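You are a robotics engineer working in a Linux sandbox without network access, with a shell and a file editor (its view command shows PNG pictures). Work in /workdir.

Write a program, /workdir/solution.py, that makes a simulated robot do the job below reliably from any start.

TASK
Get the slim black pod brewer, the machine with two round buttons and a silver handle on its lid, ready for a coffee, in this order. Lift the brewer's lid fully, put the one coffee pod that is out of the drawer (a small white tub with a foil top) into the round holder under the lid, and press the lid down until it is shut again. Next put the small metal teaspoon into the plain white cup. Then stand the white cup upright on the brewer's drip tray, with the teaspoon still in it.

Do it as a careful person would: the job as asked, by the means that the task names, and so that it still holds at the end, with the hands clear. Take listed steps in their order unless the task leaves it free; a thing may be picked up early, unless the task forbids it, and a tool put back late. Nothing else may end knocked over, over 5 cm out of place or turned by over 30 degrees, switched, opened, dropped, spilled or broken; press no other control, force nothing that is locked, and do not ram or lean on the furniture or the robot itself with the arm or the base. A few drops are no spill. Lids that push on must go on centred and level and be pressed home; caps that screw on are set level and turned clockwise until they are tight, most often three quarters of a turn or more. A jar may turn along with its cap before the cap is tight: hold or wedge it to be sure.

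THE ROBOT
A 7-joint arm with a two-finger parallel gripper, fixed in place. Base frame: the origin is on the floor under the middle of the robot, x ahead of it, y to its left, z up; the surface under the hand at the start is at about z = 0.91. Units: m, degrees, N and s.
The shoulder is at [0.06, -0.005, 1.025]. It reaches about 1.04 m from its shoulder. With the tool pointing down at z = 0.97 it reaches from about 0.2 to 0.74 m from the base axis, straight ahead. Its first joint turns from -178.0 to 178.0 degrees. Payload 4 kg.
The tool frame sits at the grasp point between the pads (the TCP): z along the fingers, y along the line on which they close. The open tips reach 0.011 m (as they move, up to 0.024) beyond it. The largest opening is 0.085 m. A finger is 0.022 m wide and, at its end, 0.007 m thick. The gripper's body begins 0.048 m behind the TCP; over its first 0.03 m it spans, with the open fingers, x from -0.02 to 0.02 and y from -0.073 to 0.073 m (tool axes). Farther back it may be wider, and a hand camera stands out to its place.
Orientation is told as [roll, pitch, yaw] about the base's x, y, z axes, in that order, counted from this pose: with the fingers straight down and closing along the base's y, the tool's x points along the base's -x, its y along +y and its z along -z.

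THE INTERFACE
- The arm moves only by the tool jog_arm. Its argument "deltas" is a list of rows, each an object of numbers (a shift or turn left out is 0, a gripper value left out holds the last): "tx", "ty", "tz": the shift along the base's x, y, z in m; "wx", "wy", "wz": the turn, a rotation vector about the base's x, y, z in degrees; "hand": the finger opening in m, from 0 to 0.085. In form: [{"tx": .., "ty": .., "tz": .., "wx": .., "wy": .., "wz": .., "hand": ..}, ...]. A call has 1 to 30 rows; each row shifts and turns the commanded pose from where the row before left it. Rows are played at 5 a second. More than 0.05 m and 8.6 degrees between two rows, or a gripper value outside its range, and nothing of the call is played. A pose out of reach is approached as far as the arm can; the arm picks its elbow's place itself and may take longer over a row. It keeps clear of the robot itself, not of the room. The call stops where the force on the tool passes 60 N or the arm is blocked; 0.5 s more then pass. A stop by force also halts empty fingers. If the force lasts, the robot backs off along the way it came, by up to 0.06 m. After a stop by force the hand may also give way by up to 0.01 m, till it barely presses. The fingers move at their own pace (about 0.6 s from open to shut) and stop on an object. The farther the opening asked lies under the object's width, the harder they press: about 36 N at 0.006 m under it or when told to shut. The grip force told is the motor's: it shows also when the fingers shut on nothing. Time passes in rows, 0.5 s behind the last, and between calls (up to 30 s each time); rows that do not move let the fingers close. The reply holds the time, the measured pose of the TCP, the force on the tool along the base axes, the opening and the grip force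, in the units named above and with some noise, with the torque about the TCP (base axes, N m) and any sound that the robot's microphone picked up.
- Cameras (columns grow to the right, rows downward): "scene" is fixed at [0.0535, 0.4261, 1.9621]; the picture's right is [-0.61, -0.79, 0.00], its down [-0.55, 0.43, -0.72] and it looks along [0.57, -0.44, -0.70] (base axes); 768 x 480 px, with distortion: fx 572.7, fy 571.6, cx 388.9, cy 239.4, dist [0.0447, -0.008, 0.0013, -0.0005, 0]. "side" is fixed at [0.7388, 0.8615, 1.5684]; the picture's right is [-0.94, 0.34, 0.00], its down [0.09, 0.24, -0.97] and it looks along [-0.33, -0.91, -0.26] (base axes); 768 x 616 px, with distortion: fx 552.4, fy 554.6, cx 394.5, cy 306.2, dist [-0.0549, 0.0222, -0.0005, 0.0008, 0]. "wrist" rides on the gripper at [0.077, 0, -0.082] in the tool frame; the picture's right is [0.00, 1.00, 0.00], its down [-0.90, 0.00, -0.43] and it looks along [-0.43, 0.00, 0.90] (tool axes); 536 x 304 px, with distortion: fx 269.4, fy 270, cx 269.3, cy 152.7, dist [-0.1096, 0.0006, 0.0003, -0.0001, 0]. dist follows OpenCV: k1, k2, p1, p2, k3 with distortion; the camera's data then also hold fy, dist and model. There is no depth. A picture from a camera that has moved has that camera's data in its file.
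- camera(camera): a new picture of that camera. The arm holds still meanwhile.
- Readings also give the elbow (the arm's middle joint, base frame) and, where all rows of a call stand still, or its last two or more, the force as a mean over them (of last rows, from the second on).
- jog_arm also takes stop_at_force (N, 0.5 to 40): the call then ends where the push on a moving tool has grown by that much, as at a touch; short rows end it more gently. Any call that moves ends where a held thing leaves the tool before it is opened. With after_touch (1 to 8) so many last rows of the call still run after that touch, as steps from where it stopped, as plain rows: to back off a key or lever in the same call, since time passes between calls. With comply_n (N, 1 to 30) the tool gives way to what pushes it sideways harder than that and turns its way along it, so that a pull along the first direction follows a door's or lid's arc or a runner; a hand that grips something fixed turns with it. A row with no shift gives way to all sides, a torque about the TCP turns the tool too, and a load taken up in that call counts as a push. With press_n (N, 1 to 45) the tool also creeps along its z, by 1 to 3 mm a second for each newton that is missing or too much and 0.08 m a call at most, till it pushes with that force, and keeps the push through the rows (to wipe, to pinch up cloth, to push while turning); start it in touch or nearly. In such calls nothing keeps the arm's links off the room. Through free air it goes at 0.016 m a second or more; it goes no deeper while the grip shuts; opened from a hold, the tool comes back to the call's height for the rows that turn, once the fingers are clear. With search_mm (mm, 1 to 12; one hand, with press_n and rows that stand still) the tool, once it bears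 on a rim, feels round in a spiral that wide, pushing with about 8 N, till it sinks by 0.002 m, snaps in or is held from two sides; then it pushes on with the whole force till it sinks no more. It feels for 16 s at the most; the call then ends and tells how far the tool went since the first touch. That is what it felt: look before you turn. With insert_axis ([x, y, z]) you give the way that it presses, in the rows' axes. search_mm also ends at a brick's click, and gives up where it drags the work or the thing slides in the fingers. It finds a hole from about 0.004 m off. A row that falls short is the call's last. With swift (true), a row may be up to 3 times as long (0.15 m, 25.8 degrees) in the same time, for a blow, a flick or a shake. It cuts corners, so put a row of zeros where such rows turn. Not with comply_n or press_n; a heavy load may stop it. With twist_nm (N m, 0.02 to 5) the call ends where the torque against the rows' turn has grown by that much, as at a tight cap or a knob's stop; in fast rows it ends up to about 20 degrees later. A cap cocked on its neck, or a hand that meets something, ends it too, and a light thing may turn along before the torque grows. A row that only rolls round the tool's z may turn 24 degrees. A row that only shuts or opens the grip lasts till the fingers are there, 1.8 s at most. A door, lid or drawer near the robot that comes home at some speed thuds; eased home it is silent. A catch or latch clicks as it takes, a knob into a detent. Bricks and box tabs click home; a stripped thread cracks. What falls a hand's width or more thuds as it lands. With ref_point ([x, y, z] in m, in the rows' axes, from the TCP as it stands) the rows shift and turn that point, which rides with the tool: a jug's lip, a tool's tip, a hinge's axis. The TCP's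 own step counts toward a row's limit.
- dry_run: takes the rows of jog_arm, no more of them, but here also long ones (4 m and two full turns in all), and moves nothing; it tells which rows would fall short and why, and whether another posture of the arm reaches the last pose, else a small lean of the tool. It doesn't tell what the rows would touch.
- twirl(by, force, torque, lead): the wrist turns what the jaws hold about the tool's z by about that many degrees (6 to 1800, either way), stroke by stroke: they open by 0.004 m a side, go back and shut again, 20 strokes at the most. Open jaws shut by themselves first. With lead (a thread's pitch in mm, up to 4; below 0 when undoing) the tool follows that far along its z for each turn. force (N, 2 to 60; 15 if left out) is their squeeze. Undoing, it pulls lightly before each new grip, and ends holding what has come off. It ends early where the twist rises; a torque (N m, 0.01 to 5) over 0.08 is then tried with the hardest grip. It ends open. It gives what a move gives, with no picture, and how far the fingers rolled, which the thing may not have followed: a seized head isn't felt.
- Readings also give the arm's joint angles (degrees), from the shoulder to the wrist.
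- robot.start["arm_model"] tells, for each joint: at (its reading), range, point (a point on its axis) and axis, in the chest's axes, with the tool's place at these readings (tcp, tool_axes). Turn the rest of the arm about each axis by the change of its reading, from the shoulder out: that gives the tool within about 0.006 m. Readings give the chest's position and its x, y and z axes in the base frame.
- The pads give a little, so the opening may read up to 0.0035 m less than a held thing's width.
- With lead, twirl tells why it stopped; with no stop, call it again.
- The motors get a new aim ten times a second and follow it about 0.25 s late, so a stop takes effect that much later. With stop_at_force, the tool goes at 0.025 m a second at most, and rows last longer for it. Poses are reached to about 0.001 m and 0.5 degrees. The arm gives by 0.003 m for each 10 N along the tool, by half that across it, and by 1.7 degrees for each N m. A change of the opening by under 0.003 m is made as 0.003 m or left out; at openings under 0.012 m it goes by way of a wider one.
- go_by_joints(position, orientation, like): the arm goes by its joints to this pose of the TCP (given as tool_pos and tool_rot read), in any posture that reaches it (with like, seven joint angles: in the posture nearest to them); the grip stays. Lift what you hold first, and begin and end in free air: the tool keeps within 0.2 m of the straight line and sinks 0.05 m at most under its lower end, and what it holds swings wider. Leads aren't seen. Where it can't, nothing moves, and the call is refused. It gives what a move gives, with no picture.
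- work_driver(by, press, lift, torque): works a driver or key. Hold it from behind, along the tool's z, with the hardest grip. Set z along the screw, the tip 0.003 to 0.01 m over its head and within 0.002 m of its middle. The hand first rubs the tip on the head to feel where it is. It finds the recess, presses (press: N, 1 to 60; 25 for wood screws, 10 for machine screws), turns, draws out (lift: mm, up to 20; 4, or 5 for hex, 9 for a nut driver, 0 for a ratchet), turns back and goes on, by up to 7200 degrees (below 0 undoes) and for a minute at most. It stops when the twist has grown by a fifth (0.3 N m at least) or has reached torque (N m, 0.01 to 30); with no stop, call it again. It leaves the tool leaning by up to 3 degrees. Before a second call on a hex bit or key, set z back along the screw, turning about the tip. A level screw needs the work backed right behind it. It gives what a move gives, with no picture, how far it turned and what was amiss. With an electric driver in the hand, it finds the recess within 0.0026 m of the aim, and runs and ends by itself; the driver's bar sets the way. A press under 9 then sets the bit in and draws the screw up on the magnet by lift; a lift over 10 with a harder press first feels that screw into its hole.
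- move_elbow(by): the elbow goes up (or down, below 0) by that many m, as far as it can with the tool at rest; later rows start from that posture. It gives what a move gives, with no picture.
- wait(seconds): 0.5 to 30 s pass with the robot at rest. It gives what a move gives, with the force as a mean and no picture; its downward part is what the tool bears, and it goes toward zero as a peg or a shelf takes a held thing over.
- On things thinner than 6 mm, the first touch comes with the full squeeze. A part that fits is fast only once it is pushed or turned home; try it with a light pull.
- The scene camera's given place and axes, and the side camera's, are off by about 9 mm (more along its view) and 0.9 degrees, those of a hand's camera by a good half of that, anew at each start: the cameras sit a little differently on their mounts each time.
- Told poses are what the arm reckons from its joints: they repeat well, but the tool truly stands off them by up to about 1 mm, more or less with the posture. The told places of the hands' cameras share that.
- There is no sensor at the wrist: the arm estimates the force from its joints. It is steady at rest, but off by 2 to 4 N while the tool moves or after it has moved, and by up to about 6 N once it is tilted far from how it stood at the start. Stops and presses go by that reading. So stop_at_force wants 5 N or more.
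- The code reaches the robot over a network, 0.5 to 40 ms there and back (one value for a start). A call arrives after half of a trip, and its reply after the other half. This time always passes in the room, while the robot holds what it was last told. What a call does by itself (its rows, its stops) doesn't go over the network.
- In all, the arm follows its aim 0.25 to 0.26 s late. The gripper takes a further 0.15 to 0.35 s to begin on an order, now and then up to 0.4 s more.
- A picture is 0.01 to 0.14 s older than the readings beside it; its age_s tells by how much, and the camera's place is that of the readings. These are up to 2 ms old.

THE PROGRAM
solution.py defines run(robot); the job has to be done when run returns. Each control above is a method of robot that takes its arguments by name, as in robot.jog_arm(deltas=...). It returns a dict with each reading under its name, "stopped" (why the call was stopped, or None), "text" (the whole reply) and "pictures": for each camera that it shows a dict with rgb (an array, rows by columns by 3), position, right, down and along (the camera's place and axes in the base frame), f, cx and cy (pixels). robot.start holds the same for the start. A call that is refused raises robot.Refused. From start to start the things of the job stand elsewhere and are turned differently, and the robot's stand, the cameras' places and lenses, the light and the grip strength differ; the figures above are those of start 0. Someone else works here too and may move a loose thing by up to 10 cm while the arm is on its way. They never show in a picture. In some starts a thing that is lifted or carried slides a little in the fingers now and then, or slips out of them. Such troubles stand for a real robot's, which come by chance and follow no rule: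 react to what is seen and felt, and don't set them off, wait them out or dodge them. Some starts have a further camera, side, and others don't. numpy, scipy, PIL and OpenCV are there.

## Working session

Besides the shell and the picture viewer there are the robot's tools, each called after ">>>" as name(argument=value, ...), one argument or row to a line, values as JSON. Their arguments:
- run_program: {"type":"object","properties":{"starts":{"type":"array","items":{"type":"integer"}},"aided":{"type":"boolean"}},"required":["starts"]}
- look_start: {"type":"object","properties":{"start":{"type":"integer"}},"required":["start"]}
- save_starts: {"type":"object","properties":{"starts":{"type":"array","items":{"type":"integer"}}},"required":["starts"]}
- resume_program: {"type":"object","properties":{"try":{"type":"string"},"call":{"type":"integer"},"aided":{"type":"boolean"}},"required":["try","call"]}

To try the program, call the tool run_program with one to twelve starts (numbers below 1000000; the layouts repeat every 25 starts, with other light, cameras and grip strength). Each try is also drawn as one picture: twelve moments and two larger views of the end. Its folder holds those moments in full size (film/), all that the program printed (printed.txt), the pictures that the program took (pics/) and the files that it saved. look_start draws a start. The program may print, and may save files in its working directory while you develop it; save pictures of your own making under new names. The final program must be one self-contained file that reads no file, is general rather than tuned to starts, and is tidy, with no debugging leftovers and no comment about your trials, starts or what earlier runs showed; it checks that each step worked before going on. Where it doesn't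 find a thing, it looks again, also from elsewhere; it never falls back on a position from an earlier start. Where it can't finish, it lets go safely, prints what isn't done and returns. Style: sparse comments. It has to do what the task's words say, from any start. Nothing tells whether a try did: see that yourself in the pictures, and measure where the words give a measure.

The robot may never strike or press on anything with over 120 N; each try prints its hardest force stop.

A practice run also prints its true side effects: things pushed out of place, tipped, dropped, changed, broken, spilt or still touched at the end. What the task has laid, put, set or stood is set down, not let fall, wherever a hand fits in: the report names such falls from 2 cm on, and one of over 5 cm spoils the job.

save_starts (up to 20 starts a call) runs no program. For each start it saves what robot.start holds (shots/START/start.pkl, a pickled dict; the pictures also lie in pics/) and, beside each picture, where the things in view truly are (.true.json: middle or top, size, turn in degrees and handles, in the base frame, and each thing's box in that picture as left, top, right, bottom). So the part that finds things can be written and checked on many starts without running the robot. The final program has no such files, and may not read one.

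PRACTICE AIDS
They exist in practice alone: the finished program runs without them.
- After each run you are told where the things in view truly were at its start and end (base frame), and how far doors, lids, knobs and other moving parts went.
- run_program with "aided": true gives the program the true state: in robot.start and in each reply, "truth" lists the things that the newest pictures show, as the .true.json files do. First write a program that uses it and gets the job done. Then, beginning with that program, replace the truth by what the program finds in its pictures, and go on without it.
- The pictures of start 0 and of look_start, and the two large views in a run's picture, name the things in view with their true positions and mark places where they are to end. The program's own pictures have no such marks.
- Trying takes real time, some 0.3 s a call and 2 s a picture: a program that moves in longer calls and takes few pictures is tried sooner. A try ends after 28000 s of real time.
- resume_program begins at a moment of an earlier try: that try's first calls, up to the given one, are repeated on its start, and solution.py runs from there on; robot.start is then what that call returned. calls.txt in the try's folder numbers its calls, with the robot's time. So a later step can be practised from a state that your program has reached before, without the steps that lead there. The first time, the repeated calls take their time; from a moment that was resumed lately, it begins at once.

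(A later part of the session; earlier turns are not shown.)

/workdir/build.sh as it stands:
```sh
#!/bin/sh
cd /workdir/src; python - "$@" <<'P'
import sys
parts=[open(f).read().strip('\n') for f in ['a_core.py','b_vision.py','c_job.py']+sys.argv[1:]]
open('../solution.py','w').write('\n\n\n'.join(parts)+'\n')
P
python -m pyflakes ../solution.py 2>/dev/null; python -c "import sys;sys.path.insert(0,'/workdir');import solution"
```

```bash
cd /workdir && cat src/c_job.py; cat src/d_log.py; cat dev/summ.py
```

```text
# Places in the brewer's frame from which the hand looks: x, y, z, azimuth, pitch.
FROM_AFAR = [(0.24, 0.03, 0.34, 15, 22), (0.24, 0.0, 0.33, 0, 15), (0.21, 0.03, 0.35, 10, 25)]
AT_SHUT_LID = [(0.18, 0.0, 0.31, 5, 25), (0.2, 0.04, 0.255, 15, 10)]
AT_HOLDER = [(0.19, 0.0, 0.36, 5, 10), (0.16, 0.03, 0.36, 20, 18)]
AT_TUBS = [(0.25, 0.11, 0.15, 5, 15), (0.235, 0.02, 0.125, 0, 12), (0.2, 0.14, 0.2, 5, 28),
           (0.1, 0.16, 0.19, 0, 35), (0.33, 0.03, 0.2, 10, 40), (0.35, 0.1, 0.12, 10, 30)]
AT_SPOON = [(0.2, 0.12, 0.19, 0, 30), (0.1, 0.15, 0.18, 0, 35), (0.24, 0.03, 0.15, 5, 25), (0.33, 0.03, 0.2, 10, 40)]
AT_TRAY = [(0.235, 0.02, 0.125, 0, 12), (0.175, -0.01, 0.165, 0, 25), (0.17, 0.05, 0.165, 25, 25),
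           (0.14, 0.11, 0.15, 50, 25)]
# The same for looking down into the cup, from the middle of its mouth.
INTO_CUP = [(0.055, 0, 0.105, 5, 28), (0.06, 0.02, 0.115, 15, 33), (0.07, -0.02, 0.12, -5, 25)]
SURFACES = [(0, STAND), (TRAY[2], (0, 0.13, -0.06, 0.06)), (-STAND_HEIGHT, (0.215, 0.4, -0.15, 0.2))]
CUP_SPOT = (0.15, 0.135)
TRIES = 6

Plan = namedtuple("Plan", "cost fetch carry place load")
Grip = namedtuple("Grip", "wide tight loose pitches rise back")
GRIPS = {POD: Grip(0.07, 0.037, 0.05, (11, 8, 22, 34), 0.0045, 0.008),
         CUP: Grip(OPEN, 0.068, OPEN, (5, 14), -0.025, 0.003)}
SPOON_GRIP = Grip(0.034, 0.0, 0.025, (71, 80, 90, 100), -0.002, 0.023)


def apart(a, b):
    """How far two sightings of a thing differ."""
    if isinstance(a, Spoon):
        off = a.end - b.end + (a.along - b.along) * 0.03
        return np.hypot(off @ np.cross(UP, a.along), 0.5 * off @ a.along)
    return max(np.linalg.norm(a.top - b.top - (a.axis - b.axis) * d) for d in (0, a.shape.height / 2))


def load_balls(outline, frame, tool):
    local = (frame.p + outline @ frame.R.T - tool.p) @ tool.R
    return np.column_stack([local, np.zeros(len(local))])


def tub_plans(brewer, tub, place, above):
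    """Ways to take a tub and to bring it, upright, this far above the place for its top."""
    shape, grip, lying = tub.shape, GRIPS[tub.shape], abs(tub.axis[2]) < 0.7
    outline = np.vstack([arc(0, shape.shoulder, 0, 360, 10)[0], arc(-shape.height * UP, shape.foot, 0, 360, 8)[0]])
    axes = axes_along(tub.axis, UP if lying else brewer.R[:, 0])
    low = brewer.local(tub.top + outline @ axes.T)[:, 2].min()
    lift = 0.09 - low if lying else 0.005 if low > 0.008 else TRAY[2] + 0.008 - low
    for azimuth, pitch, camera_up in product((5, 20, -10, 35, -25, 55, 80), grip.pitches, (True, False)[:1 + lying]):
        frame = Pose(tub.top, axes @ turn(UP * np.radians(azimuth)))
        R = frame.R @ hand(0, pitch, camera_up)
        grasp = Pose(tub.top + grip.rise * tub.axis - grip.back * R[:, 2], R)
        lifted = shifted(frame, lift * UP)
        for heading, out in product((5, 25, 50), (0, max(0.17 - brewer.local(tub.top)[0], 0.02))):
            upright = brewer.R @ turn(UP * np.radians(heading))
            over = Pose(brewer.at(place + above * UP), upright)
            way = [lifted, shifted(lifted, out * brewer.R[:, 0]), shifted(over, (0.17 - place[0]) * brewer.R[:, 0]),
                   over, Pose(brewer.at(place + min(above, 0.018) * UP), upright)]
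            way = [carried(grasp, frame, pose) for pose in way]
            yield Plan(0.004 * (abs(azimuth - 5) + heading) + 0.01 * abs(pitch - grip.pitches[0]) + out,
                       [shifted(grasp, -0.065 * R[:, 2]), grasp], way[:4], way[4:], load_balls(outline, frame, grasp))


def spoon_plans(brewer, spoon, cup):
    """Ways to take the spoon by its handle and to stand it in the cup, bowl first."""
    grip, frame = SPOON_GRIP, Pose(spoon.end + SPOON_LENGTH * spoon.along, axes_along(UP, spoon.along))
    outline = np.array([(-x, y * side, 0) for x, y in ((0, 0.004), (0.02, 0.014), (0.06, 0.004), (SPOON_LENGTH, 0.004))
                        for side in (-1, 1)])
    for pitch, camera_up, hold in product(grip.pitches, (False, True), (0.029, 0.018, 0.04)):
        R = hand(azimuth_of(spoon.along), pitch, camera_up)
        corner = grip.back * R[:, 2] - 0.008 * R[:, 0] * np.sign(R[2, 0])
        grasp = Pose(spoon.end + hold * spoon.along + grip.rise * UP - corner, R)
        survey = shifted(grasp, 0.04 * spoon.along - 0.075 * R[:, 2])
        high = shifted(grasp, UP * (cup.top[2] + 0.025 - frame.p[2]) + 0.015 * brewer.R[:, 1])
        for heading, beside in product((110, 125, 90, 60, 30), ((-0.05, -0.015, 0.06), (-0.04, 0.02, 0.07))):
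            tipped = brewer.R @ turn(UP * np.radians(heading)) @ turn([0, np.radians(63), 0])
            way = [carried(grasp, frame, Pose(cup.top + rise * UP + out * level(brewer.facing + heading), tipped))
                   for rise, out in ((0.02, 0), (0.03 - CUP.height, 0.011), (0.012 - CUP.height, 0.014))]
            cost = 0.01 * abs(pitch - grip.pitches[0]) + 0.3 * camera_up + 15 * abs(hold - 0.029) + 0.003 * abs(heading - 110)
            yield Plan(cost + 5 * beside[1], [survey, shifted(grasp, 0.012 * UP)],
                       [shifted(grasp, 0.025 * UP), high, Pose(cup.top + brewer.R @ beside, R), way[0]], way[1:],
                       load_balls(outline, frame, grasp))


class Job:
    def __init__(self, robot):
        self.robot, self.arm = robot, Arm(robot)
        self.troubles = (Failed, robot.Refused)
        self.mount = np.zeros(6)
        self.brewer = self.cup = self.under_way = None
        self.lid_angles, self.lid_force = [0], 8
        self.holder, self.spoon_in_cup = "empty", False

    def fixtures(self):
        lid = [solid for angle in self.lid_angles for solid in self.brewer.lid_solids(angle)]
        return [self.brewer.box(ranges) for ranges in KEEP_OUT] + self.brewer.body() + lid

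    def cup_solids(self):
        if not self.cup:
            return []
        handle = Solid(self.cup.top + 0.017 * UP, np.eye(3), np.array([0.05, 0.05, 0.017]), True)
        return [tub_solid(self.cup)] + [handle] * self.spoon_in_cup

    def obstacles(self):
        return self.fixtures() + (self.cup_solids() or [self.brewer.box((*STAND, 0, 0.125))])

    def reach(self, way):
        self.arm.reach(way, self.obstacles())

    def stand_at(self, x, y, z, azimuth, pitch):
        pose = Pose(self.brewer.at(x, y, z), self.brewer.hand(azimuth, pitch))
        if gaps([pose], hand_balls(OPEN), self.fixtures() + self.cup_solids()).min() < 0.012:
            raise Failed("there is no room for the hand")
        self.reach([pose])

    def shot(self):
        return View(self.robot.camera(camera="wrist")["pictures"]["wrist"]), self.arm.pose, self.arm.opening

    def look(self):
        view, tool, opening = self.shot()
        return view.remounted(self.mount).without(*finger_shapes(tool, opening))

    def looks_from(self, places):
        for place in places:
            try:
                self.stand_at(*place)
            except self.troubles:
                continue
            self.arm.grip(OPEN)
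            yield self.look()

    def pairs_from(self, places):
        views = []
        for view in self.looks_from(places):
            views.append(view)
            if views[1:]:
                yield views[-2:]

    def uncovered(self, view, cup=True):
        """The view without what the brewer's head and the cup hide of the stand."""
        hiding = [self.brewer.box((0.01, 0.12, -0.055, 0.055, 0.178, 0.285), True)]
        if cup and self.cup:
            hiding.append(tub_solid(self.cup, 0.003))
        return view.without(*map(solid_shape, hiding))

    def overviews(self):
        """Pictures from the fixed cameras; then more with the hand raised, and from the hand as it turns about."""
        fixed = [name for name in ("scene", "side") if name in self.robot.start["pictures"]]
        for name in fixed:
            yield View(self.robot.camera(camera=name)["pictures"][name])
        azimuth = azimuth_of(self.arm.pose.p)
        self.arm.follow(Pose(0.36 * level(azimuth) + 1.33 * UP, self.arm.pose.R), step=0.04)
        for name in fixed:
            yield View(self.robot.camera(camera=name)["pictures"][name])
        below = [Solid(np.zeros(3), np.eye(3), np.array([2, 2, 1.0]), False)]
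        for heading in azimuth + np.array([25, 50, 0, -30]):
            self.arm.reach([Pose(0.4 * level(heading) + 1.4 * UP, hand(heading + 180, 25))], below)
            yield self.look()

    def find_brewer(self):
        """Finds the brewer, and from close pictures of it and of the fingers how the hand camera sits."""
        self.brewer = next(filter(None, (spot_brewer(view, STAND_TOP) for view in self.overviews())), None)
        if not self.brewer:
            raise Failed("it is not in sight")
        x, _, z = self.brewer.local(self.arm.pose.p)
        if x < 0.12 and z < 0.2:
            self.arm.follow(shifted(self.arm.pose, self.brewer.R @ [0.12 - x, 0.05, 0.21 - z]), step=0.04)
        if not next(self.looks_from(FROM_AFAR), None):
            raise Failed("the hand cannot get in front of it")
        shots = []
        for opening in (OPEN, 0):
            self.arm.grip(opening)
            shots.append(self.shot())
        mount = pad_shift(shots)
        seen = spot_brewer(shots[0][0].remounted(mount), STAND_TOP)
        if not seen:
            raise Failed("the hand camera does not show it")
        self.mount, self.brewer = calibrate(shots, mount, seen)
        for place in AT_SHUT_LID:
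            self.stand_at(*place)
            shots.append(self.shot())
        self.mount, self.brewer = calibrate(shots, self.mount, self.brewer)
        return brewer_fit(self.brewer, shots[2][0].remounted(self.mount)) > 0.4

    def see_lid(self, angle):
        """Finds the brewer anew with its lid at about this angle; returns the view, or None if the lid is elsewhere."""
        for view in self.looks_from(AT_HOLDER if angle else AT_SHUT_LID):
            fit, brewer = track_brewer(Brewer(self.brewer.origin, self.brewer.facing, angle), view)
            if fit > 0.4:
                self.brewer, self.lid_angles = brewer, [brewer.lid]
                return view
        return None

    def lid_is_up(self, slack=2.5):
        view = self.see_lid(LID_OPEN)
        if not view:
            self.lid_angles = LID_ANYWHERE
            self.see_lid(0)
            return False
        inside = view.at(self.brewer.at(HOLDER + grid(*[np.linspace(-0.018, 0.018, 9)] * 2, [0])))
        self.holder = ("loaded" if seated_fit(view, self.brewer) > 0.52
                       else "askew" if (inside > 0.4).mean() > 0.2 else "empty")
        return self.brewer.lid > LID_OPEN - slack

    def pod_is_in(self):
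        self.lid_is_up()
        return self.holder == "loaded"

    def lid_is_shut(self):
        if not self.see_lid(0):
            self.lid_angles = LID_ANYWHERE
            self.see_lid(LID_OPEN)
            return False
        return self.brewer.lid < 1.5

    def spoon_is_in(self):
        self.find_cup()
        places, least = [(*(self.brewer.local(self.cup.top) + place[:3]), *place[3:]) for place in INTO_CUP], 0.016
        if self.cup_is_hemmed_in():
            places, least = AT_TRAY, 0.002
        self.spoon_in_cup = self.cup.axis[2] > 0.99 and any(
            cup_contents(self.uncovered(view, cup=False), self.cup) > least for view in self.looks_from(places))
        return self.spoon_in_cup

    def cup_is_hemmed_in(self):
        x, y, _ = self.brewer.local(self.cup.top)
        return x < 0.16 and y < 0.085

    def cup_is_set(self):
        return self.spoon_is_in() and np.linalg.norm(self.brewer.local(self.cup.top) - TRAY - CUP.height * UP) < 0.012

    def spot(self, views, shape, like=None):
        """The tub of this shape that the views show best, with its fit; resting like an earlier sighting, if given."""
        step = 0.007
        x, y = grid(np.arange(-0.12, 0.32, step), np.arange(-0.14, 0.185, step)).T
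        ground = self.brewer.ground(x, y)[(x > 0.02) | (abs(y) > 0.075)]
        views = [self.uncovered(view, shape is POD) for view in views]
        if like:
            return spot_tub(views, tubs_on(shape, ground, like.axis[None]), step, like)
        upright = spot_tub(views, tubs_on(shape, ground, UP[None]), step)
        if upright[0] > (0.85 if shape is POD else 0.7):
            return upright
        tumbled = spot_tub(views, tubs_on(shape, ground, tumbled_axes(shape)), step)
        return tumbled if tumbled[0] > upright[0] + 0.04 else upright

    def notice_cup(self, views):
        fit, cup = self.spot(views, CUP)
        if fit > 0.55:
            self.cup = cup
        return fit > 0.55

    def find_cup(self):
        if not any(self.notice_cup(views) for views in self.pairs_from(AT_TUBS)):
            raise Failed("the cup is not in sight")

    def find_pod(self):
        pod, cup_seen = None, False
        for views in self.pairs_from(AT_TUBS):
            cup_seen = cup_seen or self.notice_cup(views)
            fit, seen = self.spot(views, POD)
            pod = seen if fit > 0.55 else pod
            if pod and cup_seen:
                break
        if not pod:
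            raise Failed("the pod is not in sight")
        return pod

    def find_spoon(self):
        for k, views in enumerate(self.pairs_from(AT_SPOON)):
            views = [self.uncovered(view) for view in views]
            for height, ranges in SURFACES[:k + 1]:
                fit, spoon = spot_spoon(views, self.brewer, height + 0.002, ranges)
                if fit > 0.75:
                    return spoon
        raise Failed("the teaspoon is not in sight")

    def see_again(self, thing, close=False):
        """The thing as a new picture shows it; from close by, only part of it is in view."""
        view = self.look()
        if isinstance(thing, Spoon):
            x, y, z = self.brewer.local(thing.end + thing.along * (SPOON_LENGTH / 2 + SPOON_BALANCE))
            off, azimuths = (0.015, [round(azimuth_of(thing.along @ self.brewer.R))]) if close else (0.06, AROUND)
            fit, seen = spot_spoon([self.uncovered(view)], self.brewer, z, (x - off, x + off, y - off, y + off), azimuths)
            fit -= 0.2
        else:
            fit, seen = self.spot([view], thing.shape, thing)
        if fit < (0.25 if close else 0.5):
            raise Failed("a thing is no longer where it was seen")
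        return seen

    def choose(self, plans, grip, solids):
        """The plan that best keeps its distance from the solids and suits the arm."""
        wide, tight = hand_balls(grip.wide), hand_balls(grip.tight + 0.006)
        best = (np.inf, None)
        for plan in sorted(plans, key=first):
            if plan.cost > best[0]:
                break
            gap = gaps(sampled(plan.fetch), wide, solids).min(1)
            if gap.min() > 0.001:
                gap = np.min([gap, gaps(sampled(plan.carry), np.vstack([tight, plan.load]), solids).min(1),
                              gaps(plan.place, tight, solids).min(1)], 0)
            cost = plan.cost + 40 * np.maximum(0.015 - gap, 0).sum()
            if gap.min() > 0.001 and cost < best[0]:
                way = sampled(plan.fetch + plan.carry + plan.place)
                cost += 0.3 * self.arm.linkage.posture(way, self.arm.joints, solids)[0]
                best = min(best, (cost, plan), key=first)
        if not best[1]:
            raise Failed("the hand cannot get at it")
        return best[1]

    def take(self, thing, plans_for, grip, others):
        """Goes to a thing, planning anew until it lies as last seen, and grips it; returns the plan."""
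        self.arm.grip(grip.wide)
        for _ in range(5):
            plan = self.choose(plans_for(thing), grip, self.fixtures() + others)
            self.reach(plan.fetch + plan.carry + plan.place)
            before, thing = thing, self.see_again(thing)
            if apart(before, thing) < 0.003:
                break
        else:
            raise Failed("it does not keep still")
        self.under_way = plan, grip
        self.arm.follow(plan.fetch[1], step=0.015)
        if apart(thing, self.see_again(thing, close=True)) > 0.009:
            raise Failed("it has moved")
        if isinstance(thing, Spoon):
            self.arm.feel(shifted(plan.fetch[1], -0.02 * UP))
            self.arm.jog([shifted(self.arm.pose, 0.001 * UP)], 0.002)
        self.arm.grip(grip.tight)
        if not self.arm.holds():
            raise Failed("the fingers shut on nothing")
        return plan

    def carry(self, *way, step=0.02):
        self.arm.follow(*way, step=step)
        if not self.arm.holds():
            raise Failed("it slipped out of the fingers")

    def let_go(self, put_back=True):
        """Sets what the hand still holds back where it was taken, opens the hand and backs it away."""
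        if not self.under_way:
            return
        (plan, grip), self.under_way = self.under_way, None
        if put_back and self.arm.holds():
            way = sampled(plan.carry + plan.place)
            here = np.argmin([np.linalg.norm(pose.p - self.arm.pose.p) for pose in way])
            self.arm.jog(way[here::-1], 0.025)
            self.arm.feel(shifted(plan.fetch[1], -0.015 * UP))
        self.arm.grip(grip.loose)
        self.arm.jog([shifted(self.arm.pose, -0.08 * self.arm.pose.R[:, 2])], 0.025)

    def move_cup(self, x, y):
        place = self.brewer.local(self.brewer.ground(np.array(x), np.array(y))) + CUP.height * UP
        above = TRAY[2] + CUP.height + 0.008 - place[2]
        plan = self.take(self.cup, lambda cup: tub_plans(self.brewer, cup, place, above), GRIPS[CUP], [])
        self.cup = None
        self.carry(*plan.carry, *plan.place)
        self.arm.feel(shifted(plan.place[-1], -(min(above, 0.018) + 0.008) * UP))
        self.let_go(put_back=False)

    def lift_lid(self):
        R = self.brewer.hand(15, 0)
        way = [Pose(self.brewer.on_lid([0.139, 0, -0.028], angle) - R @ [0.011, 0, 0.024], R)
               for angle in np.linspace(0, LID_OPEN + 1.5, 21)]
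        under = shifted(way[0], -0.012 * UP)
        way = [shifted(under, -0.04 * R[:, 2]), under, *way, shifted(way[-1], -0.09 * R[:, 2])]
        self.arm.grip(0)
        self.reach(way)
        self.lid_angles = LID_ANYWHERE
        self.arm.follow(*way[1:], step=0.02)

    def load_pod(self):
        if min(self.lid_angles) < LID_OPEN - 4:
            self.lift_lid()
        elif self.holder == "askew":
            self.tap_pod()
        else:
            pod = self.find_pod()
            plan = self.take(pod, lambda seen: tub_plans(self.brewer, seen, HOLDER + 0.009 * UP, 0.05),
                             GRIPS[POD], self.cup_solids())
            self.carry(*plan.carry)
            self.arm.feel(shifted(plan.place[-1], -0.028 * UP))
            if plan.place[-1].p[2] - self.arm.pose.p[2] < 0.014:
                raise Failed("it does not go into the holder")
            self.arm.grip(GRIPS[POD].loose)
            self.arm.jog([shifted(self.arm.pose, 0.025 * UP)], 0.025)
            self.let_go()

    def tap_pod(self):
        R = self.brewer.hand(5, 35)
        way = [Pose(self.brewer.at(HOLDER + height * UP) - 0.024 * R[:, 2], R) for height in (0.06, 0.04, 0.006)]
        self.arm.grip(0)
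        self.reach(way)
        self.arm.follow(way[1])
        self.arm.feel(way[2])
        self.arm.follow(way[0])

    def shut_lid(self):
        """Pulls the lid over by its handle from the side, then presses it home from the front."""
        brewer = self.brewer
        self.arm.grip(0)
        if max(self.lid_angles) > 35:
            R = brewer.hand(80, 5)
            hook = [Pose(brewer.on_lid([0.151, 0, -0.02 + gap], angle) - 0.009 * brewer.R[:, 0] - 0.018 * R[:, 2], R)
                    for angle, gap in [(LID_OPEN, 0.012)] + [(angle, 0) for angle in range(75, 29, -5)]]
            way = [shifted(hook[0], -0.08 * R[:, 2]), *hook, shifted(hook[-1], 0.04 * UP)]
            self.reach(way)
            self.lid_angles = LID_ANYWHERE
            self.arm.follow(*way[1:], step=0.02)
            self.lid_angles = (0, 15, 30)
        R = brewer.hand(20, 20)
        way = [Pose(brewer.on_lid([0.143, 0, -0.02], angle) + R @ [0.011, 0, -0.024], R)
               for angle in (45, 35, 25, 15, 7, -4)]
        self.reach(way)
        self.arm.follow(*way[1:-1], step=0.015)
        self.arm.feel(way[-1], self.lid_force)
        self.arm.follow(shifted(way[-2], 0.01 * UP - 0.03 * R[:, 2]))
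        self.lid_angles, self.lid_force = (0, 10), min(1.7 * self.lid_force, 40)

    def put_spoon(self):
        self.find_cup()
        x, y, _ = self.brewer.local(self.cup.top)
        if self.cup.axis[2] < 0.99 or x < 0.125 or y < 0.11:
            self.move_cup(*CUP_SPOT)
            self.find_cup()
        spoon = self.find_spoon()
        plan = self.take(spoon, lambda seen: spoon_plans(self.brewer, seen, self.cup), SPOON_GRIP, self.cup_solids())
        self.carry(*plan.carry[:3])
        before, self.cup = self.cup, self.see_again(self.cup, close=True)
        if apart(before, self.cup) > 0.012:
            raise Failed("the cup has moved")
        self.carry(*[shifted(pose, (self.cup.top - before.top) * [1, 1, 0]) for pose in plan.carry[3:] + plan.place], step=0.015)
        self.arm.grip(SPOON_GRIP.loose)
        self.arm.follow(shifted(self.arm.pose, 0.02 * UP - 0.04 * self.arm.pose.R[:, 2]))
        self.under_way, self.spoon_in_cup = None, True

    def set_cup(self):
        if not (self.spoon_in_cup or self.achieve(self.put_spoon, self.spoon_is_in)):
            raise Failed("the teaspoon is not in the cup")
        if not self.cup:
            self.find_cup()
        self.move_cup(*TRAY[:2])

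    def attempt(self, action):
        try:
            return action()
        except self.troubles as trouble:
            print(f"{action.__name__.replace('_', ' ')}: {trouble}")
            self.let_go()
            return False

    def achieve(self, action, check):
        for _ in range(TRIES):
            done = self.attempt(action)
            if self.attempt(check) if check else done:
                return True
        return False

    def work(self):
        steps = [("find the brewer", self.find_brewer, None),
                 ("lift the lid", self.lift_lid, self.lid_is_up),
                 ("put the pod into the holder", self.load_pod, self.pod_is_in),
                 ("shut the lid", self.shut_lid, self.lid_is_shut),
                 ("put the teaspoon into the cup", self.put_spoon, self.spoon_is_in),
                 ("stand the cup on the drip tray", self.set_cup, self.cup_is_set)]
        while steps and self.achieve(*steps[0][1:]):
            steps.pop(0)
        print("Not done: " + ", ".join(step[0] for step in steps) if steps else "The brewer is ready.")


def run(robot):
    Job(robot).work()


# ---- dev logging
import json as _json, sys as _sys, time as _time, functools as _ft
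_run = run
def run(robot):
    np.set_printoptions(suppress=True, linewidth=200)
    log = open('log.txt', 'w'); S = []; known = {}; last = {}; T0 = _time.process_time()
    def P(*a): print(*a, file=log, flush=True)
    job = Job(robot)
    def tb():
        t = known.get('pod brewer'); return Brewer([*t['centre'][:2], 1.005], t['yaw'] - 90) if t else job.brewer
    def note(r):
        for t in r.get('truth', []): known[t['name']] = t
    def changes():
        for n in ('dark roast pod', 'teaspoon', 'coffee cup', 'pod brewer', 'brewer lid'):
            t = known.get(n)
            if not t: continue
            s = t['now'] if n == 'brewer lid' else (t['centre'], t['yaw'], t['tilt'])
            if last.get(n) != s:
                last[n] = s
                P('        *', n, *([s] if n in ('brewer lid', 'pod brewer') else [tb().local(np.array(t['centre'])).round(3), round((t['yaw'] - tb().facing + 180) % 360 - 180), t['tilt']]))
    note(robot.start); changes()
    class R:
        start = robot.start; Refused = robot.Refused
        def camera(s, camera):
            r = robot.camera(camera=camera); note(r); changes(); a = job.arm
            S.append(dict(cam=camera, tag=_sys._getframe(3).f_code.co_name, w=a.opening, p=a.pose.p.tolist(), R=a.pose.R.tolist(), mount=list(job.mount), truth={n: t for n, t in known.items() if n in ('dark roast pod', 'teaspoon', 'coffee cup', 'pod brewer', 'brewer lid')}))
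            P('    pic', len(S) - 1, camera); return r
        def __getattr__(s, n):
            def f(**k):
                r = getattr(robot, n)(**k); b = tb()
                P('    %s %s %.1f' % (_sys._getframe(2).f_code.co_name, n[:3], r['time_s']), b.local(np.array(r['tool_pos'])).round(3) if b else '', 'w %.4f' % r['grip_width'], 'F', np.round(r['force']), 'q', np.round(r['joint angles']), (r['stopped'] or '')[:60], r.get('heard', '') or ''); note(r); changes()
                return r
            return f
    job.robot = job.arm.robot = R()
    def show(x):
        b = tb()
        if isinstance(x, Tub): return '%s(%s %s)' % (x.shape.name, b.local(x.top - x.axis * x.shape.height / 2).round(3), (x.axis @ b.R).round(2))
        if isinstance(x, Spoon): return 'spoon(%s %.0f)' % (b.local(x.end + x.along * .0675).round(3), azimuth_of(x.along @ b.R) - 90)
        if isinstance(x, Brewer): return 'brewer(%s %.1f lid %.1f)' % ((b.local(x.origin) * 1000).round(1) if b else x.origin, (x.facing - (b.facing if b else 0) + 180) % 360 - 180, x.lid)
        if isinstance(x, Plan): z = x.fetch[1].R[:, 2] @ b.R; return 'plan(%.2f az %.0f pitch %.0f)' % (x.cost, azimuth_of(-z), np.degrees(np.arcsin(-z[2])))
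        if isinstance(x, tuple): return ' '.join(map(show, x))
        if isinstance(x, (float, np.floating)): return '%.3g' % x
        if isinstance(x, np.ndarray): return str((x * 1000).round(1))
        return str(x)[:30]
    def wrap(f, name, top=False):
        @_ft.wraps(f)
        def g(*a, **k):
            if top: P(name, 'cpu %.0f' % (_time.process_time() - T0))
            try: r = f(*a, **k)
            except Exception as e: P('  !!', name, repr(e)[:150]); raise
            if r is not None: P('  =', name, show(r))
            return r
        return g
    G = globals(); saved = {n: G[n] for n in ('spot_brewer', 'calibrate', 'track_brewer', 'spot_tub', 'spot_spoon', 'seated_fit', 'cup_contents')}
    for n, f in saved.items(): G[n] = wrap(f, n)
    for n in ('find_brewer', 'lift_lid', 'load_pod', 'shut_lid', 'put_spoon', 'set_cup', 'lid_is_up', 'pod_is_in', 'lid_is_shut', 'spoon_is_in', 'cup_is_set', 'tap_pod', 'move_cup'): setattr(job, n, wrap(getattr(job, n), n, True))
    for n in ('choose', 'stand_at'): setattr(job, n, wrap(getattr(job, n), n))
    try: G.get('hook', lambda job: None)(job); job.work()
    finally:
        G.update(saved); P('end cpu %.0f' % (_time.process_time() - T0)); _json.dump(S, open('shots.json', 'w'))
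import sys,glob,re
for d in sorted(glob.glob(f'/workdir/runs/{sys.argv[1]}_*'),key=lambda x:int(x.split('start')[1])):
    L=open(d+'/log.txt').read().split('\n');out=[];last={}
    for l in L:
        m=re.match(r'\s+\* (.*?) ([\[\(\-\d].*)',l)
        if m:last[m[1]]=m[2]
        if re.match(r'(find_brewer|lift_lid|load_pod|shut_lid|put_spoon|set_cup|tap_pod)',l):out.append(l.split()[0].split('_')[0])
        if '!!' in l:out.append('<'+l.strip()[3:].replace('Failed','')[:60]+'>')
        if 'cup_contents' in l:out.append(l.split()[-1])
    t=[l for l in L if ' jog ' in l or ' go_ ' in l][-1].split()[2]
    print(d.split('/')[-1],t,' '.join(out));print('      ',{k[-5:]:v for k,v in last.items() if k!='pod brewer'})
```

```bash
cd /workdir && ./build.sh && wc -l solution.py && awk 'length>120' solution.py | wc -l && ls runs | tail -12
```

```text
1257 solution.py
5
015_start4
015_start5
015_start6
015_start9
016_start10
016_start11
016_start12
016_start13
016_start14
016_start21
016_start7
016_start8
```

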